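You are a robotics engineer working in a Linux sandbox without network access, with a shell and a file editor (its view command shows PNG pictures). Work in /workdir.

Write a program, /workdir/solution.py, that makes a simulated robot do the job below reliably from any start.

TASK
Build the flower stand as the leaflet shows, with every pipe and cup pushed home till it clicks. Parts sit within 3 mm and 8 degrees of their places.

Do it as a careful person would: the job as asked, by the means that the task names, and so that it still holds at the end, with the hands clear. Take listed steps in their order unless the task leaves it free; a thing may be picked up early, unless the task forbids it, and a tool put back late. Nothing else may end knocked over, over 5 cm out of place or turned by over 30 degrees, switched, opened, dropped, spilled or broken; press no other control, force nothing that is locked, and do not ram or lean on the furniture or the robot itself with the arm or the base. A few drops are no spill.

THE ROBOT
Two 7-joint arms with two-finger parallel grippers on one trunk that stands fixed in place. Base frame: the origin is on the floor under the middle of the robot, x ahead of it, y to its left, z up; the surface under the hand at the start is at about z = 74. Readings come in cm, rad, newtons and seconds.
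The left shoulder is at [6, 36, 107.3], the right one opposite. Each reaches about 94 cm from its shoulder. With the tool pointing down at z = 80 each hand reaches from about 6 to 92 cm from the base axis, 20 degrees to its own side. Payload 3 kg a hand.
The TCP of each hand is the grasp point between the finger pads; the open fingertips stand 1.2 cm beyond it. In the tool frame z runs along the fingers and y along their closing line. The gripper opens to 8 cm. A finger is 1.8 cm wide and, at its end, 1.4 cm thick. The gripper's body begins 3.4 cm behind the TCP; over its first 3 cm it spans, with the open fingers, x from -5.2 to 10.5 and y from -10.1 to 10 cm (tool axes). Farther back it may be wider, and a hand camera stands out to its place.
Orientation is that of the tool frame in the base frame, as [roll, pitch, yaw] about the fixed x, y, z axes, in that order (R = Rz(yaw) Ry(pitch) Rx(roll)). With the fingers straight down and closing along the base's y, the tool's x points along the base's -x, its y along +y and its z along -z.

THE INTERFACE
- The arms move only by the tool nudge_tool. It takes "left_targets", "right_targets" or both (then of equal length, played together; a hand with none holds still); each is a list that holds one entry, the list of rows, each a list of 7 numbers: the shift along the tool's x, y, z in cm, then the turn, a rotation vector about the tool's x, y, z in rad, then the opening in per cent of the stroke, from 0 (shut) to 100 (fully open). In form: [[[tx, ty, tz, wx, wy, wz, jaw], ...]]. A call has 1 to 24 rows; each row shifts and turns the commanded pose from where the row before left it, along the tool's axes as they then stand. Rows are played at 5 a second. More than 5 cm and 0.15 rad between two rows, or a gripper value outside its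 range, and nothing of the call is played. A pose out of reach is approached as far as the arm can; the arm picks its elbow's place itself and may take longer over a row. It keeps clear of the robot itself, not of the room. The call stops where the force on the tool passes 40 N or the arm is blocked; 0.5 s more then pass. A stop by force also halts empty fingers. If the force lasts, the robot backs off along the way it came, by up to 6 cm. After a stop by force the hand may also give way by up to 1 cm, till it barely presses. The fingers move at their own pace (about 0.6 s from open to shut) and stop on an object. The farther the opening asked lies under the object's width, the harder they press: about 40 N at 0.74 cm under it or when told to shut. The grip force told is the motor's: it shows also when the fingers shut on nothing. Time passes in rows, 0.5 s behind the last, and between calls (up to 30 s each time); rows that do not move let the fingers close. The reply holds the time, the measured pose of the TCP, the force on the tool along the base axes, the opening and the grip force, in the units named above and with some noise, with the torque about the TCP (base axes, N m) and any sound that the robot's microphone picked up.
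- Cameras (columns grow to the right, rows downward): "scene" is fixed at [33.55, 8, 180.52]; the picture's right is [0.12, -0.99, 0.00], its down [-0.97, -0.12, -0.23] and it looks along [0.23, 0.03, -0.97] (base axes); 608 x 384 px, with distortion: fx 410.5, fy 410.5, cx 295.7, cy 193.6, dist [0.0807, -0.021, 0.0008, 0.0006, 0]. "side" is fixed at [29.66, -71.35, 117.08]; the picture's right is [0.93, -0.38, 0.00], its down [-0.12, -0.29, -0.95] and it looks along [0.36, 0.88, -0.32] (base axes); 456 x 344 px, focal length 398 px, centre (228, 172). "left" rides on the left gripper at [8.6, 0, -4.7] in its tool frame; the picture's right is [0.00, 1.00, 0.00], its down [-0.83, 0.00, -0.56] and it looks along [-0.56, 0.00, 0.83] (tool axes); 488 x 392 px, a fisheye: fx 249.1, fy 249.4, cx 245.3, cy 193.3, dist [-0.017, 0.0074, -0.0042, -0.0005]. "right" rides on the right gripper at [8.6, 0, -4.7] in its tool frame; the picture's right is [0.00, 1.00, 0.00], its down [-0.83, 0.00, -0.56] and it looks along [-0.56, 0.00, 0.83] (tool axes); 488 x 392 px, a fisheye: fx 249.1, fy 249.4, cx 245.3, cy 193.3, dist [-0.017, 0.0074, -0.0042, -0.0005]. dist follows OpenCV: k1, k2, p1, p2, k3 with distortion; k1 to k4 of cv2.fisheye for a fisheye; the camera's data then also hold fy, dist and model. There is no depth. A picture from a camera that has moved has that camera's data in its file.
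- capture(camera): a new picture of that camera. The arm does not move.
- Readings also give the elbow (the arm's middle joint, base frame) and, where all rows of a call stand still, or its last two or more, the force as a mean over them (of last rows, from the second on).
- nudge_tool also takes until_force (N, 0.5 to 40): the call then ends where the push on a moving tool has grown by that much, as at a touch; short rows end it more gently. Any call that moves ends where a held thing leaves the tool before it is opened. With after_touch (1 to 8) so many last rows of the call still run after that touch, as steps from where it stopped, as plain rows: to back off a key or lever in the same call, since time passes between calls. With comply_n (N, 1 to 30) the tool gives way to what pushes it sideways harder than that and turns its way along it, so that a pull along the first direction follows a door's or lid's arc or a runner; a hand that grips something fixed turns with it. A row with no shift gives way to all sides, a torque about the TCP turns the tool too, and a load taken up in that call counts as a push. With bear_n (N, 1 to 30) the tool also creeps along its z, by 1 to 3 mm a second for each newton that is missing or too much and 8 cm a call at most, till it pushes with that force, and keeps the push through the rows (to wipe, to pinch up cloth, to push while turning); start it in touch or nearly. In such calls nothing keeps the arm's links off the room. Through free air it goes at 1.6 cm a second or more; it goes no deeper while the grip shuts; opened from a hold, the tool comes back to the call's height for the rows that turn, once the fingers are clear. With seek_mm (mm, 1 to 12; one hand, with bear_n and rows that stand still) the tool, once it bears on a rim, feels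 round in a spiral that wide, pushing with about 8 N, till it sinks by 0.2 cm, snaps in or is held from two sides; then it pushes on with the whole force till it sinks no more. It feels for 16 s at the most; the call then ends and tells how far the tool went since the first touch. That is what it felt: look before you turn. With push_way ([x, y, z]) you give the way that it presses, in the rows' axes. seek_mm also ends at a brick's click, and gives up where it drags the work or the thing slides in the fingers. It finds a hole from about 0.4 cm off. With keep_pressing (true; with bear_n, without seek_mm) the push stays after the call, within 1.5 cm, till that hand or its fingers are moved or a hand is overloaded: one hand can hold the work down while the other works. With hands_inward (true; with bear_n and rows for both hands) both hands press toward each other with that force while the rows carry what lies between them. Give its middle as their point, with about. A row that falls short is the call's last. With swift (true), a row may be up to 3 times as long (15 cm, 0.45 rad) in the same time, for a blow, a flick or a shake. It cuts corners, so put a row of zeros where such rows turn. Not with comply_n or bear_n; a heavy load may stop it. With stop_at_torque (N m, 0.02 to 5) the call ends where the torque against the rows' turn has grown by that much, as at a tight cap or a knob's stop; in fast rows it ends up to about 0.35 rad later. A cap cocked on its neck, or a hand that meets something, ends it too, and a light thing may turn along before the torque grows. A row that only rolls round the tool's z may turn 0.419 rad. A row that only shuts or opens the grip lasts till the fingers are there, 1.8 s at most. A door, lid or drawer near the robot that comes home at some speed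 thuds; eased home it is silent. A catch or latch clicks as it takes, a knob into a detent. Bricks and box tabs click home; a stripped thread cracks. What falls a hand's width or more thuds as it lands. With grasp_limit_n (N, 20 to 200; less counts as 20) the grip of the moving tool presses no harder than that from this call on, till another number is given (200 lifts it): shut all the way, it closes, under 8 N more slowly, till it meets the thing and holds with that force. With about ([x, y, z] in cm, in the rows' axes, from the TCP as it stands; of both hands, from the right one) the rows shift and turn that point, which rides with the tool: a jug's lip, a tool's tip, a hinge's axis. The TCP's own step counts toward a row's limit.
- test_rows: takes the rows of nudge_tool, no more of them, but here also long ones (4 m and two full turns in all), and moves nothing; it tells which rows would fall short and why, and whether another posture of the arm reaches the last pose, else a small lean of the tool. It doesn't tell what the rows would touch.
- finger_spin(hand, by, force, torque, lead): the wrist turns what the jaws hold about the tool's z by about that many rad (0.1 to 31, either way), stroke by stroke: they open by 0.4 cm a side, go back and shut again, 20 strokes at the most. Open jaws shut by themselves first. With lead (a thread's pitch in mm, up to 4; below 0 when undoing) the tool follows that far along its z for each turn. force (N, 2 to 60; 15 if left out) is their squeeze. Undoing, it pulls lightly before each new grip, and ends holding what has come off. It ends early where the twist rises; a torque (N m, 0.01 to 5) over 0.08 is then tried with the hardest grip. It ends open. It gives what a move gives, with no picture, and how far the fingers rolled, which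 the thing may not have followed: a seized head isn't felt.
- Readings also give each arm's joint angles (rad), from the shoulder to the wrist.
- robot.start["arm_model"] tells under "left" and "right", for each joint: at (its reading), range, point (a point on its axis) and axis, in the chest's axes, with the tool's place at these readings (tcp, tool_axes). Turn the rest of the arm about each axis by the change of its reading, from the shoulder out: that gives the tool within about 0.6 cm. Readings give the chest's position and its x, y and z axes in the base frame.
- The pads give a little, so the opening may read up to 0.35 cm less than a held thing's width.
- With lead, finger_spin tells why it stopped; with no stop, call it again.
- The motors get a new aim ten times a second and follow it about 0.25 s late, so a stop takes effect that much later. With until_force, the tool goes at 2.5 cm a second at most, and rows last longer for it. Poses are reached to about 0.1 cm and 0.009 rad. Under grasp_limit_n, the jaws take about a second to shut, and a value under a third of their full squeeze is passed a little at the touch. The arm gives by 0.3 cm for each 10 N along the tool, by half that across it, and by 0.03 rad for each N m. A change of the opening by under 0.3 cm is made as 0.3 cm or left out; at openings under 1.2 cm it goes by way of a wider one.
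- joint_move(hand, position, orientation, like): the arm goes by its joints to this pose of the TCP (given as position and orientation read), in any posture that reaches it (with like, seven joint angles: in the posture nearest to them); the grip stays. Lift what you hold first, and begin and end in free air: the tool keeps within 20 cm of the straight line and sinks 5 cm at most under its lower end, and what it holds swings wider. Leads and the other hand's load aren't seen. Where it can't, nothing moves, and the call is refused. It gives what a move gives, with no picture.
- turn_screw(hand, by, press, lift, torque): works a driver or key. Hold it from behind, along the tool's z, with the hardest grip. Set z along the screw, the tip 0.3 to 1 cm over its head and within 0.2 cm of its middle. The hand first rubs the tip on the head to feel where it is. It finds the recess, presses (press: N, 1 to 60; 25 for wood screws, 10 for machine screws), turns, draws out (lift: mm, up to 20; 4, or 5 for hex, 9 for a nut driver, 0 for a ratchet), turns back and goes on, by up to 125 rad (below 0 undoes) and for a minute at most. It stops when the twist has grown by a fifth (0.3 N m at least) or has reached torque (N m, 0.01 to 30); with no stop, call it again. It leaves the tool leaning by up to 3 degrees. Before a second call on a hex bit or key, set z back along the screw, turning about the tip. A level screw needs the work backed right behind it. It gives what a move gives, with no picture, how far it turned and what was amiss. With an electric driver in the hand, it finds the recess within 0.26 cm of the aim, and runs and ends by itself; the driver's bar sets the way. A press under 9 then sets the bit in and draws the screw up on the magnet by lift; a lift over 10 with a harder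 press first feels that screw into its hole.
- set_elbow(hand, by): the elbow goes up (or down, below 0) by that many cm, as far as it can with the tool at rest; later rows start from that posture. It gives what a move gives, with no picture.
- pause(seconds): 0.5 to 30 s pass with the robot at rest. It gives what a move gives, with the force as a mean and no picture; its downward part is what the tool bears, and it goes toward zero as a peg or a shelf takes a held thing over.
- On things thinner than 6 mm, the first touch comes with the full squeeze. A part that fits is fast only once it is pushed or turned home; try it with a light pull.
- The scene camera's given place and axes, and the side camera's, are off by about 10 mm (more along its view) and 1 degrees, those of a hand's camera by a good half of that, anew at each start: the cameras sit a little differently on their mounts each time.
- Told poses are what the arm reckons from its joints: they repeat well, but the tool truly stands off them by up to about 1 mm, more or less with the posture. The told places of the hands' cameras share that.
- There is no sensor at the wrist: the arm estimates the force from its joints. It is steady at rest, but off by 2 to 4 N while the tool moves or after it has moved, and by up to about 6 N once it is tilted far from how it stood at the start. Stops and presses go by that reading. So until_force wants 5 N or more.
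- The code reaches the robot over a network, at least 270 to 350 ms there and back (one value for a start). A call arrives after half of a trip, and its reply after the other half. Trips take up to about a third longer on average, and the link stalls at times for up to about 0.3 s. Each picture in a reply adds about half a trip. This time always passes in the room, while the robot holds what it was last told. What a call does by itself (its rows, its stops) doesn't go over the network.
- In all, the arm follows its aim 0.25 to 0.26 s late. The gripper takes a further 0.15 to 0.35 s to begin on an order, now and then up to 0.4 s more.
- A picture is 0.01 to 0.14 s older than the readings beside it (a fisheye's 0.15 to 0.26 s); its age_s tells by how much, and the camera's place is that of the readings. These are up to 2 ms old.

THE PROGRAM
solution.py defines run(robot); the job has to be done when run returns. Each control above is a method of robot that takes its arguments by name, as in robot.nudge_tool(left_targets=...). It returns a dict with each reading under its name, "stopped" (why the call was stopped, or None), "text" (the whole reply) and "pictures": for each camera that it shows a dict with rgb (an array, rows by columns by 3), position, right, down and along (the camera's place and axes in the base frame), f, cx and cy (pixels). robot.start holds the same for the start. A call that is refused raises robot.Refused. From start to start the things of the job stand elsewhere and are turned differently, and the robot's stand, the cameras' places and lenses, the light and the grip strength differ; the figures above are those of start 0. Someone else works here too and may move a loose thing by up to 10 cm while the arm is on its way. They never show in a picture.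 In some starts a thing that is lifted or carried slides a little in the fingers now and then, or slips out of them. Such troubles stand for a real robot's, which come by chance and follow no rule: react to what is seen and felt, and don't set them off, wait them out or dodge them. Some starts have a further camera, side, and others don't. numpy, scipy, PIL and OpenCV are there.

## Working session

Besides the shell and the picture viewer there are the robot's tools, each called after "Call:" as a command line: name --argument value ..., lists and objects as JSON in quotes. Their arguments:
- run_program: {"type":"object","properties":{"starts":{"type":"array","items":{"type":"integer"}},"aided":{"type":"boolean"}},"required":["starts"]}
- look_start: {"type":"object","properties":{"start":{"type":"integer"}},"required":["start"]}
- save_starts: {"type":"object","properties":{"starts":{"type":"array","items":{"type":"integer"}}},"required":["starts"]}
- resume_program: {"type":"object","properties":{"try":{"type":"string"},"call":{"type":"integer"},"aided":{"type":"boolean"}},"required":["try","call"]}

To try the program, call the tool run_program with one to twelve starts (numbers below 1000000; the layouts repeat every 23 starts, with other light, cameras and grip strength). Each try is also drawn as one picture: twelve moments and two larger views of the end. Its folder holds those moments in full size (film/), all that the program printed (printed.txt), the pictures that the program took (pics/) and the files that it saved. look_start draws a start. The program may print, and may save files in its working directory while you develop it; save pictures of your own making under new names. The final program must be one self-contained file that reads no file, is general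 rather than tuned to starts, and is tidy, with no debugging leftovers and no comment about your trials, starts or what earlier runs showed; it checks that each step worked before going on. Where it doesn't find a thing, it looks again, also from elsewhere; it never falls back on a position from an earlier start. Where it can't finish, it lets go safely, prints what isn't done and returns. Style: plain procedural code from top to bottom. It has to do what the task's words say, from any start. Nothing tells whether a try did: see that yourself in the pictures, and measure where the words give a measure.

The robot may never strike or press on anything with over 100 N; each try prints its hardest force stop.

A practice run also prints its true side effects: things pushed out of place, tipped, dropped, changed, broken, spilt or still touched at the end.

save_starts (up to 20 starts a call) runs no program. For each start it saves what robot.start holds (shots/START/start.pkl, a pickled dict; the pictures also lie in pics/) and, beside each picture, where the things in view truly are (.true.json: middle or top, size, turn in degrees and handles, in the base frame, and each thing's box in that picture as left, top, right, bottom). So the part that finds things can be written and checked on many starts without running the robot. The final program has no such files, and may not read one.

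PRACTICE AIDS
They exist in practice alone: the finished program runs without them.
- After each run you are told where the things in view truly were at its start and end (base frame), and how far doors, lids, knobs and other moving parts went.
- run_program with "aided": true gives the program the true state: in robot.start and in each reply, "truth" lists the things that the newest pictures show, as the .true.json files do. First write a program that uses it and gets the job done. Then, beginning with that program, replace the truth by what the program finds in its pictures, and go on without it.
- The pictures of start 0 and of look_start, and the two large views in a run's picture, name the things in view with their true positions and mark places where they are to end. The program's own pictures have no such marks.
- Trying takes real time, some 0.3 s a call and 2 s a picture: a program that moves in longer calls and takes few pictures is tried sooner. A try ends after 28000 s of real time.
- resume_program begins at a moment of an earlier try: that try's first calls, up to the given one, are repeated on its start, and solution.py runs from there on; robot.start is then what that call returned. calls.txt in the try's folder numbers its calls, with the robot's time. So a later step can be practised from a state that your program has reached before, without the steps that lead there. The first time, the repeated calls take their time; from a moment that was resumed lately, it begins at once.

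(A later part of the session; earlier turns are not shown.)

Call:
run_program --starts '[378,379,380,381,382,383,384,386,387,388,389,390]'

```text
start 378: the program ran to its end; ended at 962 s after 455 calls; force stops 0; side effects: none; picture: runs/025_start378/film.png
truly, at the start (base frame, cm): five-way pipe hub middle [46.6, 23.7, 77.7], turned 92.0 degrees; iron ring weight middle [74.1, 9.7, 75.9], turned 157.0 degrees; stand leg middle [49.0, 36.6, 76.6], turned 0.0 degrees; stand leg middle [55.2, 36.6, 76.6], turned 0.0 degrees; stand leg middle [61.4, 36.6, 76.6], turned 0.0 degrees; stand leg middle [67.6, 36.6, 76.6], turned 0.0 degrees; grey upright pipe middle [61.3, 16.8, 76.1], turned -33.0 degrees; pipe fork middle [79.1, -17.6, 75.9], turned -99.0 degrees; long thick riser middle [52.6, -2.5, 76.1], turned -78.0 degrees; short thin riser middle [41.3, -22.6, 75.5], turned 129.0 degrees; wide flower cup middle [61.5, -2.6, 77.5], turned 8.0 degrees; narrow flower cup middle [66.9, -32.1, 75.5], turned 146.0 degrees; notched wooden rest middle [58.3, 33.2, 75.6], turned -90.0 degrees; pipe work board middle [61.0, 10.0, 74.4], turned -90.0 degrees; drilled wooden block middle [61.0, -17.0, 75.7], turned -90.0 degrees
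truly, at the end (base frame, cm): five-way pipe hub middle [63.6, 12.0, 77.7], turned 2.0 degrees; iron ring weight middle [63.6, 12.0, 79.1], turned 129.0 degrees; stand leg middle [63.8, 4.2, 76.6], turned -178.0 degrees; stand leg middle [71.3, 12.2, 76.6], turned -88.0 degrees; stand leg middle [55.9, 11.7, 76.6], turned 92.0 degrees; stand leg middle [63.4, 19.7, 76.6], turned 2.0 degrees; grey upright pipe middle [63.6, 12.0, 83.4], turned -48.0 degrees; pipe fork middle [63.7, 12.0, 90.3], turned -179.0 degrees; long thick riser middle [69.1, 12.1, 97.4], turned 51.0 degrees; short thin riser middle [58.1, 11.8, 95.8], turned -171.0 degrees; wide flower cup middle [69.1, 12.1, 103.1], turned -136.0 degrees; narrow flower cup middle [58.1, 11.8, 99.9], turned -168.0 degrees; notched wooden rest middle [58.3, 33.2, 75.6], turned -90.0 degrees; white lead middle [71.7, -59.5, 74.3]; red lead middle [71.7, -44.5, 74.3]
Putting the wide cup aside.
Putting the upright aside.
Putting the ring aside.
Setback: the hub has moved.
The flower stand is built.

start 379: the program ran to its end; ended at 975 s after 473 calls; force stops 0; side effects: none; picture: runs/025_start379/film.png
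truly, at the start (base frame, cm): five-way pipe hub middle [78.9, 10.0, 77.7], turned 94.0 degrees; iron ring weight middle [94.3, 30.4, 75.7], turned -176.0 degrees; stand leg middle [64.0, 31.6, 76.6], turned 0.0 degrees; stand leg middle [70.2, 31.6, 76.6], turned 0.0 degrees; stand leg middle [76.4, 31.6, 76.6], turned 0.0 degrees; stand leg middle [82.6, 31.6, 76.6], turned 0.0 degrees; grey upright pipe middle [76.8, -1.6, 76.1], turned 79.0 degrees; pipe fork middle [84.9, -5.3, 76.3], turned 5.0 degrees; long thick riser middle [74.5, 2.9, 76.1], turned 103.0 degrees; short thin riser middle [62.7, 0.9, 75.9], turned -75.0 degrees; wide flower cup middle [69.5, -39.9, 76.6], turned -74.0 degrees; narrow flower cup middle [80.3, -35.9, 75.5], turned -111.0 degrees; notched wooden rest middle [73.3, 28.2, 75.6], turned -90.0 degrees; drilled wooden block middle [76.0, -22.0, 75.7], turned -90.0 degrees
truly, at the end (base frame, cm): five-way pipe hub middle [72.0, 8.3, 77.7], turned -30.0 degrees; iron ring weight middle [72.0, 8.3, 79.1], turned -94.0 degrees; stand leg middle [78.6, 4.4, 76.6], turned -119.0 degrees; stand leg middle [68.1, 1.7, 76.6], turned 150.0 degrees; stand leg middle [65.3, 12.2, 76.6], turned 60.0 degrees; stand leg middle [75.9, 15.0, 76.6], turned -30.0 degrees; grey upright pipe middle [72.0, 8.3, 83.4], turned -78.0 degrees; pipe fork middle [72.1, 8.3, 90.3], turned 150.0 degrees; long thick riser middle [76.7, 5.5, 97.4], turned 175.0 degrees; short thin riser middle [67.2, 11.1, 95.8], turned -139.0 degrees; wide flower cup middle [76.7, 5.5, 103.1], turned -114.0 degrees; narrow flower cup middle [67.2, 11.1, 99.9], turned 169.0 degrees
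Putting the upright aside.
Putting the long riser aside.
Putting the short riser aside.
Putting the fork aside.
Setback: the right arm stopped in row 6 (right hand): the held thing left the tool; the commanded pose is now the measured one.
The flower stand is built.

start 380: the program ran to its end; ended at 928 s after 440 calls; force stops 0; side effects: none; picture: runs/025_start380/film.png
truly, at the start (base frame, cm): five-way pipe hub middle [36.3, 9.7, 77.2], turned -81.0 degrees; iron ring weight middle [66.8, -3.9, 75.9], turned 15.0 degrees; stand leg middle [44.0, 31.6, 76.6], turned 0.0 degrees; stand leg middle [50.2, 31.6, 76.6], turned 0.0 degrees; stand leg middle [56.4, 31.6, 76.6], turned 0.0 degrees; stand leg middle [62.6, 31.6, 76.6], turned 0.0 degrees; grey upright pipe middle [53.8, 11.3, 76.1], turned -63.0 degrees; pipe fork middle [66.0, -20.9, 78.9], turned -90.0 degrees; long thick riser middle [39.1, 2.3, 75.9], turned -122.0 degrees; short thin riser middle [51.6, -36.9, 75.0], turned -105.0 degrees; wide flower cup middle [46.8, -10.3, 77.5], turned -75.0 degrees; narrow flower cup middle [53.7, 1.3, 76.4], turned 61.0 degrees; drilled wooden block middle [56.0, -22.0, 75.7], turned -90.0 degrees; notched wooden rest middle [53.3, 28.2, 75.6], turned -90.0 degrees; flower stand leaflet middle [85.6, 2.6, 87.3], turned -87.0 degrees; pipe work board middle [56.0, 5.0, 74.4], turned -90.0 degrees
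truly, at the end (base frame, cm): five-way pipe hub middle [57.9, 7.1, 77.7], turned -179.0 degrees; iron ring weight middle [57.9, 7.1, 79.1], turned 22.0 degrees; stand leg middle [65.7, 7.3, 76.6], turned -89.0 degrees; stand leg middle [58.1, -0.7, 76.6], turned -179.0 degrees; stand leg middle [57.8, 14.8, 76.6], turned 2.0 degrees; stand leg middle [50.2, 6.9, 76.6], turned 92.0 degrees; grey upright pipe middle [57.9, 7.1, 83.4], turned 29.0 degrees; pipe fork middle [57.9, 7.2, 90.3], turned -89.0 degrees; long thick riser middle [57.8, 12.6, 97.4], turned -160.0 degrees; short thin riser middle [58.1, 1.6, 95.8], turned -17.0 degrees; wide flower cup middle [57.8, 12.6, 103.1], turned -78.0 degrees; narrow flower cup middle [58.1, 1.6, 99.9], turned 136.0 degrees; red lead middle [66.7, -49.5, 74.3]; white lead middle [66.7, -64.5, 74.3]; notched wooden rest middle [53.3, 28.2, 75.6], turned -90.0 degrees
Putting the narrow cup aside.
Putting the upright aside.
Putting the ring aside.
Setback: the wide cup is not where it was.
The flower stand is built.

start 381: the program ran to its end; ended at 1158 s after 568 calls; force stops 0; side effects: none; picture: runs/025_start381/film.png
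truly, at the start (base frame, cm): five-way pipe hub middle [65.0, 2.2, 77.7], turned 120.0 degrees; iron ring weight middle [78.6, -0.5, 75.9], turned 0.0 degrees; stand leg middle [54.0, 16.6, 76.6], turned 0.0 degrees; stand leg middle [60.2, 16.6, 76.6], turned 0.0 degrees; stand leg middle [66.4, 16.6, 76.6], turned 0.0 degrees; stand leg middle [72.6, 16.6, 76.6], turned 0.0 degrees; grey upright pipe middle [57.1, -7.6, 76.1], turned -3.0 degrees; pipe fork middle [84.2, -34.4, 76.2], turned 36.0 degrees; long thick riser middle [63.2, -17.1, 76.1], turned -34.0 degrees; short thin riser middle [46.7, -28.0, 75.0], turned -170.0 degrees; wide flower cup middle [55.1, -20.3, 77.5], turned -66.0 degrees; narrow flower cup middle [48.1, -35.4, 76.0], turned -88.0 degrees; notched wooden rest middle [63.3, 13.2, 75.6], turned -90.0 degrees; drilled wooden block middle [66.0, -37.0, 75.7], turned -90.0 degrees; pipe work board middle [66.0, -10.0, 74.4], turned -90.0 degrees
truly, at the end (base frame, cm): five-way pipe hub middle [62.5, -10.1, 77.7], turned -3.0 degrees; iron ring weight middle [62.5, -10.1, 79.1], turned -42.0 degrees; stand leg middle [62.2, -17.8, 76.6], turned 178.0 degrees; stand leg middle [54.8, -9.7, 76.6], turned 87.0 degrees; stand leg middle [62.9, -2.3, 76.6], turned -3.0 degrees; stand leg middle [70.3, -10.4, 76.6], turned -92.0 degrees; grey upright pipe middle [62.5, -10.1, 83.4], turned -21.0 degrees; pipe fork middle [62.5, -10.2, 90.3], turned 87.0 degrees; long thick riser middle [62.2, -15.6, 97.4], turned 146.0 degrees; short thin riser middle [62.9, -4.6, 95.8], turned 1.0 degrees; wide flower cup middle [62.2, -15.6, 103.1], turned 101.0 degrees; narrow flower cup middle [62.9, -4.6, 99.9], turned -47.0 degrees; drilled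 wooden block middle [66.0, -37.0, 75.7], turned -90.0 degrees
Putting the wide cup aside.
Putting the long riser aside.
Putting the upright aside.
Setback: the hub is not where it was.
Pushing the fork into the open.
Pushing the fork into the open.
Putting the fork aside.
Putting the fork aside.
The flower stand is built.

start 382: the program ran to its end; ended at 871 s after 421 calls; force stops 0; side effects: none; picture: runs/025_start382/film.png
truly, at the start (base frame, cm): five-way pipe hub middle [57.8, -0.6, 77.7], turned -124.0 degrees; iron ring weight middle [73.3, 7.5, 75.9], turned -165.0 degrees; stand leg middle [49.0, 21.6, 76.6], turned 0.0 degrees; stand leg middle [55.2, 21.6, 76.6], turned 0.0 degrees; stand leg middle [61.4, 21.6, 76.6], turned 0.0 degrees; stand leg middle [67.6, 21.6, 76.6], turned 0.0 degrees; grey upright pipe middle [45.9, 7.8, 76.1], turned -4.0 degrees; pipe fork middle [71.0, -30.9, 78.9], turned -90.0 degrees; long thick riser middle [44.2, -23.2, 75.9], turned 142.0 degrees; short thin riser middle [49.6, -10.3, 75.9], turned -82.0 degrees; wide flower cup middle [68.6, -46.4, 75.9], turned -147.0 degrees; narrow flower cup middle [48.9, -18.1, 76.4], turned 35.0 degrees; notched wooden rest middle [58.3, 18.2, 75.6], turned -90.0 degrees; pipe work board middle [61.0, -5.0, 74.4], turned -90.0 degrees; drilled wooden block middle [61.0, -32.0, 75.7], turned -90.0 degrees
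truly, at the end (base frame, cm): five-way pipe hub middle [65.1, -1.2, 77.7], turned 148.0 degrees; iron ring weight middle [65.1, -1.3, 79.1], turned 20.0 degrees; stand leg middle [71.6, -5.3, 76.6], turned -122.0 degrees; stand leg middle [61.0, -7.8, 76.6], turned 148.0 degrees; stand leg middle [58.5, 2.9, 76.6], turned 58.0 degrees; stand leg middle [69.2, 5.3, 76.6], turned -32.0 degrees; grey upright pipe middle [65.1, -1.2, 83.4], turned -36.0 degrees; pipe fork middle [65.0, -1.1, 90.3], turned -32.0 degrees; long thick riser middle [60.4, 1.7, 97.4], turned 28.0 degrees; short thin riser middle [69.8, -4.1, 95.8], turned 167.0 degrees; wide flower cup middle [60.4, 1.7, 103.1], turned -70.0 degrees; narrow flower cup middle [69.8, -4.1, 99.9], turned 176.0 degrees; drilled wooden block middle [61.0, -32.0, 75.7], turned -90.0 degrees; red lead middle [71.7, -59.5, 74.3]
Putting the ring aside.
Setback: the right arm stopped in row 6 (right hand): the held thing left the tool; the commanded pose is now the measured one.
The flower stand is built.

start 383: the program ran to its end; ended at 830 s after 399 calls; force stops 0; side effects: none; picture: runs/025_start383/film.png
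truly, at the start (base frame, cm): five-way pipe hub middle [65.8, -8.0, 77.7], turned -130.0 degrees; iron ring weight middle [82.1, -3.8, 75.9], turned -146.0 degrees; stand leg middle [59.0, 16.6, 76.6], turned 0.0 degrees; stand leg middle [65.2, 16.6, 76.6], turned 0.0 degrees; stand leg middle [71.4, 16.6, 76.6], turned 0.0 degrees; stand leg middle [77.6, 16.6, 76.6], turned 0.0 degrees; grey upright pipe middle [59.7, -16.6, 76.1], turned 64.0 degrees; pipe fork middle [80.4, -26.2, 78.9], turned 103.0 degrees; long thick riser middle [58.3, -50.6, 75.7], turned -25.0 degrees; short thin riser middle [54.1, -18.5, 75.7], turned -71.0 degrees; wide flower cup middle [79.9, -51.5, 75.9], turned -180.0 degrees; narrow flower cup middle [68.1, -24.3, 76.4], turned 153.0 degrees; drilled wooden block middle [71.0, -37.0, 75.7], turned -90.0 degrees; notched wooden rest middle [68.3, 13.2, 75.6], turned -90.0 degrees; pipe work board middle [71.0, -10.0, 74.4], turned -90.0 degrees
truly, at the end (base frame, cm): five-way pipe hub middle [67.0, -4.9, 77.7], turned 150.0 degrees; iron ring weight middle [67.0, -4.9, 79.1], turned -101.0 degrees; stand leg middle [73.7, -8.7, 76.6], turned -119.0 degrees; stand leg middle [63.2, -11.6, 76.6], turned 151.0 degrees; stand leg middle [60.3, -1.1, 76.6], turned 61.0 degrees; stand leg middle [70.8, 1.8, 76.6], turned -29.0 degrees; grey upright pipe middle [67.0, -4.9, 83.4], turned 92.0 degrees; pipe fork middle [67.1, -4.9, 90.3], turned 151.0 degrees; long thick riser middle [71.8, -7.5, 97.4], turned -151.0 degrees; short thin riser middle [62.2, -2.2, 95.8], turned 67.0 degrees; wide flower cup middle [71.8, -7.5, 103.1], turned -90.0 degrees; narrow flower cup middle [62.2, -2.2, 99.9], turned 98.0 degrees; drilled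 wooden block middle [71.0, -37.0, 75.7], turned -90.0 degrees
Putting the narrow cup aside.
Putting the upright aside.
Putting the ring aside.
The flower stand is built.

start 384: the program ran to its end; ended at 845 s after 421 calls; force stops 0; side effects: none; picture: runs/025_start384/film.png
truly, at the start (base frame, cm): five-way pipe hub middle [62.8, 6.0, 77.7], turned 85.0 degrees; iron ring weight middle [75.1, -1.6, 75.9], turned 156.0 degrees; stand leg middle [54.0, 26.6, 76.6], turned 0.0 degrees; stand leg middle [60.2, 26.6, 76.6], turned 0.0 degrees; stand leg middle [66.4, 26.6, 76.6], turned 0.0 degrees; stand leg middle [72.6, 26.6, 76.6], turned 0.0 degrees; grey upright pipe middle [53.3, -2.7, 76.1], turned 35.0 degrees; pipe fork middle [79.9, -19.8, 78.9], turned -105.0 degrees; long thick riser middle [46.4, -12.1, 75.2], turned 171.0 degrees; short thin riser middle [62.5, -14.9, 75.9], turned 99.0 degrees; wide flower cup middle [49.8, 7.5, 77.5], turned 73.0 degrees; narrow flower cup middle [67.6, -40.9, 75.5], turned -23.0 degrees; notched wooden rest middle [63.3, 23.2, 75.6], turned -90.0 degrees; drilled wooden block middle [66.0, -27.0, 75.7], turned -90.0 degrees; pipe work board middle [66.0, 0.0, 74.4], turned -90.0 degrees
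truly, at the end (base frame, cm): five-way pipe hub middle [70.1, 1.9, 77.7], turned 1.0 degrees; iron ring weight middle [70.1, 2.0, 79.1], turned -164.0 degrees; stand leg middle [77.8, 2.0, 76.6], turned -89.0 degrees; stand leg middle [70.2, -5.8, 76.6], turned -179.0 degrees; stand leg middle [62.4, 1.8, 76.6], turned 91.0 degrees; stand leg middle [69.9, 9.6, 76.6], turned 1.0 degrees; grey upright pipe middle [70.1, 1.9, 83.4], turned 169.0 degrees; pipe fork middle [70.1, 2.0, 90.3], turned -89.0 degrees; long thick riser middle [70.0, 7.4, 97.4], turned 80.0 degrees; short thin riser middle [70.2, -3.6, 95.8], turned -80.0 degrees; wide flower cup middle [70.0, 7.4, 103.1], turned 44.0 degrees; narrow flower cup middle [70.2, -3.6, 99.9], turned 112.0 degrees
Putting the ring aside.
Putting the short riser aside.
Setback: the right arm stopped in row 6 (right hand): the held thing left the tool; the commanded pose is now the measured one.
The flower stand is built.

start 386: the program ran to its end; ended at 878 s after 432 calls; force stops 0; side effects: none; picture: runs/025_start386/film.png
truly, at the start (base frame, cm): five-way pipe hub middle [67.0, 17.3, 77.7], turned -89.0 degrees; iron ring weight middle [86.8, 7.2, 75.9], turned 17.0 degrees; stand leg middle [64.0, 36.6, 76.6], turned 0.0 degrees; stand leg middle [70.2, 36.6, 76.6], turned 0.0 degrees; stand leg middle [76.4, 36.6, 76.6], turned 0.0 degrees; stand leg middle [82.6, 36.6, 76.6], turned 0.0 degrees; grey upright pipe middle [58.1, -20.6, 75.8], turned 129.0 degrees; pipe fork middle [87.7, -3.7, 76.3], turned -34.0 degrees; long thick riser middle [59.7, -7.3, 76.0], turned -94.0 degrees; short thin riser middle [59.2, -14.0, 75.9], turned -130.0 degrees; wide flower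 cup middle [63.6, -33.3, 76.6], turned -59.0 degrees; narrow flower cup middle [67.3, -0.5, 76.4], turned 164.0 degrees; drilled wooden block middle [76.0, -17.0, 75.7], turned -90.0 degrees; notched wooden rest middle [73.3, 33.2, 75.6], turned -90.0 degrees; pipe work board middle [76.0, 10.0, 74.4], turned -90.0 degrees
truly, at the end (base frame, cm): five-way pipe hub middle [72.3, 11.0, 77.7], turned 179.0 degrees; iron ring weight middle [72.3, 10.9, 79.1], turned 163.0 degrees; stand leg middle [80.0, 10.9, 76.6], turned -91.0 degrees; stand leg middle [72.2, 3.2, 76.6], turned 179.0 degrees; stand leg middle [64.6, 11.0, 76.6], turned 89.0 degrees; stand leg middle [72.4, 18.7, 76.6], turned -1.0 degrees; grey upright pipe middle [72.3, 11.0, 83.4], turned 150.0 degrees; pipe fork middle [72.3, 10.9, 90.3], turned 89.0 degrees; long thick riser middle [72.2, 5.5, 97.4], turned -173.0 degrees; short thin riser middle [72.3, 16.5, 95.8], turned -141.0 degrees; wide flower cup middle [72.2, 5.4, 103.1], turned 13.0 degrees; narrow flower cup middle [72.3, 16.4, 99.9], turned 72.0 degrees
Putting the narrow cup aside.
Putting the ring aside.
Setback: the hub is not where it was.
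The flower stand is built.

start 387: the program ran to its end; ended at 941 s after 437 calls; force stops 0; side effects: none; picture: runs/025_start387/film.png
truly, at the start (base frame, cm): five-way pipe hub middle [68.0, 2.8, 77.7], turned -4.0 degrees; iron ring weight middle [78.9, -0.2, 75.9], turned -22.0 degrees; stand leg middle [59.0, 31.6, 76.6], turned 0.0 degrees; stand leg middle [65.2, 31.6, 76.6], turned 0.0 degrees; stand leg middle [71.4, 31.6, 76.6], turned 0.0 degrees; stand leg middle [77.6, 31.6, 76.6], turned 0.0 degrees; grey upright pipe middle [54.9, -5.3, 76.1], turned -65.0 degrees; pipe fork middle [87.1, -26.9, 78.9], turned 44.0 degrees; long thick riser middle [65.0, -9.2, 76.1], turned -24.0 degrees; short thin riser middle [69.4, -35.6, 75.0], turned -79.0 degrees; wide flower cup middle [57.2, -24.0, 77.5], turned -59.0 degrees; narrow flower cup middle [55.3, -13.2, 76.4], turned 165.0 degrees; notched wooden rest middle [68.3, 28.2, 75.6], turned -90.0 degrees; pipe work board middle [71.0, 5.0, 74.4], turned -90.0 degrees; drilled wooden block middle [71.0, -22.0, 75.7], turned -90.0 degrees
truly, at the end (base frame, cm): five-way pipe hub middle [71.4, 5.0, 77.7], turned -88.0 degrees; iron ring weight middle [71.4, 5.1, 79.1], turned 174.0 degrees; stand leg middle [79.1, 5.3, 76.6], turned -88.0 degrees; stand leg middle [71.7, -2.7, 76.6], turned -178.0 degrees; stand leg middle [63.7, 4.8, 76.6], turned 92.0 degrees; stand leg middle [71.1, 12.8, 76.6], turned 2.0 degrees; grey upright pipe middle [71.4, 5.0, 83.4], turned -106.0 degrees; pipe fork middle [71.3, 5.0, 90.3], turned 3.0 degrees; long thick riser middle [65.9, 4.8, 97.4], turned 66.0 degrees; short thin riser middle [76.9, 5.3, 95.8], turned 180.0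 degrees; wide flower cup middle [65.9, 4.8, 103.1], turned -87.0 degrees; narrow flower cup middle [76.9, 5.3, 99.9], turned 143.0 degrees
Putting the ring aside.
Putting the long riser aside.
Setback: the right arm stopped in row 4 (right hand): the held thing left the tool; the commanded pose is now the measured one.
The flower stand is built.

start 388: the program ran to its end; ended at 969 s after 485 calls; force stops 0; side effects: none; picture: runs/025_start388/film.png
truly, at the start (base frame, cm): five-way pipe hub middle [64.0, 3.5, 77.7], turned -6.0 degrees; iron ring weight middle [79.4, 21.4, 75.7], turned -130.0 degrees; stand leg middle [49.0, 16.6, 76.6], turned 0.0 degrees; stand leg middle [55.2, 16.6, 76.6], turned 0.0 degrees; stand leg middle [61.4, 16.6, 76.6], turned 0.0 degrees; stand leg middle [67.6, 16.6, 76.6], turned 0.0 degrees; grey upright pipe middle [51.8, -10.4, 76.1], turned 34.0 degrees; pipe fork middle [76.6, -42.0, 78.9], turned 79.0 degrees; long thick riser middle [44.6, -16.1, 75.9], turned 73.0 degrees; short thin riser middle [43.1, -42.5, 75.6], turned 114.0 degrees; wide flower cup middle [58.3, -19.6, 77.5], turned 1.0 degrees; narrow flower cup middle [70.6, -50.9, 75.5], turned -104.0 degrees; drilled wooden block middle [61.0, -37.0, 75.7], turned -90.0 degrees; notched wooden rest middle [58.3, 13.2, 75.6], turned -90.0 degrees; pipe work board middle [61.0, -10.0, 74.4], turned -90.0 degrees
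truly, at the end (base frame, cm): five-way pipe hub middle [63.3, -8.9, 77.7], turned -90.0 degrees; iron ring weight middle [63.3, -9.0, 79.1], turned -134.0 degrees; stand leg middle [71.0, -8.9, 76.6], turned -90.0 degrees; stand leg middle [63.3, -16.6, 76.6], turned -180.0 degrees; stand leg middle [55.6, -8.9, 76.6], turned 90.0 degrees; stand leg middle [63.3, -1.2, 76.6], turned 0.0 degrees; grey upright pipe middle [63.3, -8.9, 83.4], turned -38.0 degrees; pipe fork middle [63.3, -9.0, 90.3], turned 91.0 degrees; long thick riser middle [63.4, -14.4, 97.4], turned 161.0 degrees; short thin riser middle [63.2, -3.4, 95.8], turned 54.0 degrees; wide flower cup middle [63.4, -14.4, 103.1], turned 167.0 degrees; narrow flower cup middle [63.2, -3.4, 99.9], turned 4.0 degrees; drilled wooden block middle [61.0, -37.0, 75.7], turned -90.0 degrees; red lead middle [71.7, -64.5, 74.3]
Putting the wide cup aside.
Putting the upright aside.
Setback: the right arm stopped in row 6 (right hand): the held thing left the tool; the commanded pose is now the measured one.
Setback: the left arm stopped in row 6 (left hand): the held thing left the tool; the commanded pose is now the measured one.
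The flower stand is built.

start 389: the program ran to its end; ended at 880 s after 421 calls; force stops 0; side effects: none; picture: runs/025_start389/film.png
truly, at the start (base frame, cm): five-way pipe hub middle [51.6, 23.2, 77.3], turned 114.0 degrees; iron ring weight middle [85.4, 43.0, 75.9], turned 152.0 degrees; stand leg middle [59.0, 36.6, 76.6], turned 0.0 degrees; stand leg middle [65.2, 36.6, 76.6], turned 0.0 degrees; stand leg middle [71.4, 36.6, 76.6], turned 0.0 degrees; stand leg middle [77.6, 36.6, 76.6], turned 0.0 degrees; grey upright pipe middle [56.0, -13.3, 76.1], turned -14.0 degrees; pipe fork middle [81.5, -2.5, 76.3], turned 163.0 degrees; long thick riser middle [71.7, 11.3, 76.1], turned -1.0 degrees; short thin riser middle [55.9, -23.8, 75.9], turned 128.0 degrees; wide flower cup middle [59.8, 5.6, 77.5], turned 86.0 degrees; narrow flower cup middle [67.2, 6.8, 76.4], turned 57.0 degrees; drilled wooden block middle [71.0, -17.0, 75.7], turned -90.0 degrees; notched wooden rest middle [68.3, 33.2, 75.6], turned -90.0 degrees; pipe work board middle [71.0, 10.0, 74.4], turned -90.0 degrees
truly, at the end (base frame, cm): five-way pipe hub middle [71.1, 10.0, 77.7], turned 91.0 degrees; iron ring weight middle [71.2, 10.0, 79.1], turned 78.0 degrees; stand leg middle [71.3, 2.3, 76.6], turned -179.0 degrees; stand leg middle [78.8, 10.2, 76.6], turned -88.0 degrees; stand leg middle [63.4, 9.9, 76.6], turned 91.0 degrees; stand leg middle [71.0, 17.7, 76.6], turned 1.0 degrees; grey upright pipe middle [71.1, 10.0, 83.4], turned -79.0 degrees; pipe fork middle [71.2, 10.0, 90.3], turned -179.0 degrees; long thick riser middle [76.6, 10.1, 97.4], turned 92.0 degrees; short thin riser middle [65.6, 9.9, 95.8], turned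 -90.0 degrees; wide flower cup middle [76.6, 10.1, 103.1], turned -62.0 degrees; narrow flower cup middle [65.6, 9.9, 99.9], turned 84.0 degrees; notched wooden rest middle [68.3, 33.2, 75.6], turned -90.0 degrees
Putting the wide cup aside.
Putting the narrow cup aside.
Putting the long riser aside.
Putting the fork aside.
The flower stand is built.

start 390: the program ran to its end; ended at 920 s after 438 calls; force stops 0; side effects: none; picture: runs/025_start390/film.png
truly, at the start (base frame, cm): five-way pipe hub middle [60.9, 3.0, 77.7], turned -172.0 degrees; iron ring weight middle [72.2, 5.2, 75.9], turned -8.0 degrees; stand leg middle [49.0, 21.6, 76.6], turned 0.0 degrees; stand leg middle [55.2, 21.6, 76.6], turned 0.0 degrees; stand leg middle [61.4, 21.6, 76.6], turned 0.0 degrees; stand leg middle [67.6, 21.6, 76.6], turned 0.0 degrees; grey upright pipe middle [46.0, -36.5, 76.1], turned -171.0 degrees; pipe fork middle [71.1, -15.3, 76.3], turned -21.0 degrees; long thick riser middle [58.9, -48.0, 75.2], turned -128.0 degrees; short thin riser middle [53.2, -49.1, 75.0], turned -82.0 degrees; wide flower cup middle [57.0, -16.4, 77.5], turned -33.0 degrees; narrow flower cup middle [45.7, -18.8, 76.4], turned 35.0 degrees; drilled wooden block middle [61.0, -32.0, 75.7], turned -90.0 degrees; notched wooden rest middle [58.3, 18.2, 75.6], turned -90.0 degrees; red lead middle [71.7, -59.5, 74.3]; pipe work board middle [61.0, -5.0, 74.4], turned -90.0 degrees
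truly, at the end (base frame, cm): five-way pipe hub middle [57.1, -0.8, 77.7], turned 60.0 degrees; iron ring weight middle [57.0, -0.8, 79.1], turned 0.0 degrees; stand leg middle [53.2, -7.5, 76.6], turned 150.0 degrees; stand leg middle [63.7, -4.7, 76.6], turned -120.0 degrees; stand leg middle [61.0, 5.8, 76.6], turned -30.0 degrees; stand leg middle [50.4, 3.1, 76.6], turned 60.0 degrees; grey upright pipe middle [57.1, -0.8, 83.4], turned 177.0 degrees; pipe fork middle [57.1, -0.8, 90.3], turned -120.0 degrees; long thick riser middle [59.8, 3.9, 97.4], turned 84.0 degrees; short thin riser middle [54.3, -5.6, 95.8], turned -44.0 degrees; wide flower cup middle [59.8, 3.9, 103.1], turned -24.0 degrees; narrow flower cup middle [54.3, -5.6, 99.9], turned 128.0 degrees; drilled wooden block middle [60.9, -32.0, 75.7], turned -90.0 degrees; red lead middle [71.7, -59.5, 74.3]
Putting the wide cup aside.
Setback: the wide cup has moved.
Putting the wide cup aside.
Putting the ring aside.
Putting the upright aside.
The flower stand is built.
```

```bash
cd /workdir; cmp solution.py tmp/final_v025.py && cmp solution.py runs/025_start390/solution.py && echo "installed file = tested file"; for d in runs/025_start*/; do echo "$(basename $d) slips=$(grep -c 'left the tool' $d/printed.txt) not_where_expected=$(grep -c -E 'has moved|not where it was' $d/printed.txt) setbacks=$(grep -c Setback $d/printed.txt) | $(tail -1 $d/printed.txt)"; done; grep -c -E "open\(|pickle|# DEV|truth" solution.py
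```

```text
installed file = tested file
025_start378 slips=0 not_where_expected=1 setbacks=1 | The flower stand is built.
025_start379 slips=1 not_where_expected=0 setbacks=1 | The flower stand is built.
025_start380 slips=0 not_where_expected=1 setbacks=1 | The flower stand is built.
025_start381 slips=0 not_where_expected=1 setbacks=1 | The flower stand is built.
025_start382 slips=1 not_where_expected=0 setbacks=1 | The flower stand is built.
025_start383 slips=0 not_where_expected=0 setbacks=0 | The flower stand is built.
025_start384 slips=1 not_where_expected=0 setbacks=1 | The flower stand is built.
025_start386 slips=0 not_where_expected=1 setbacks=1 | The flower stand is built.
025_start387 slips=1 not_where_expected=0 setbacks=1 | The flower stand is built.
025_start388 slips=2 not_where_expected=0 setbacks=2 | The flower stand is built.
025_start389 slips=0 not_where_expected=0 setbacks=0 | The flower stand is built.
025_start390 slips=0 not_where_expected=1 setbacks=1 | The flower stand is built.
0
```

View /workdir/runs/025_start381/film.png

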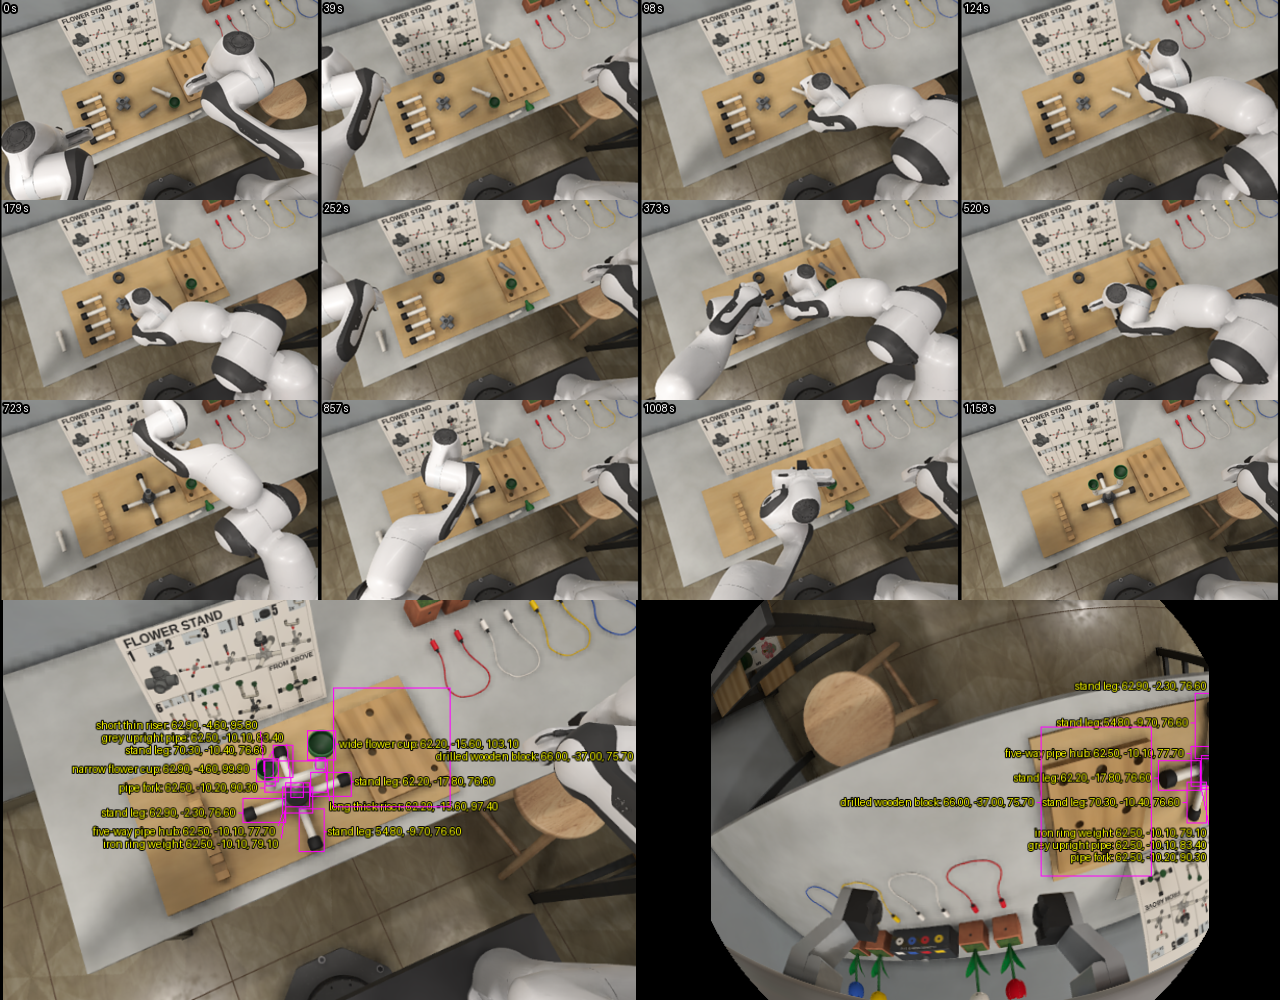

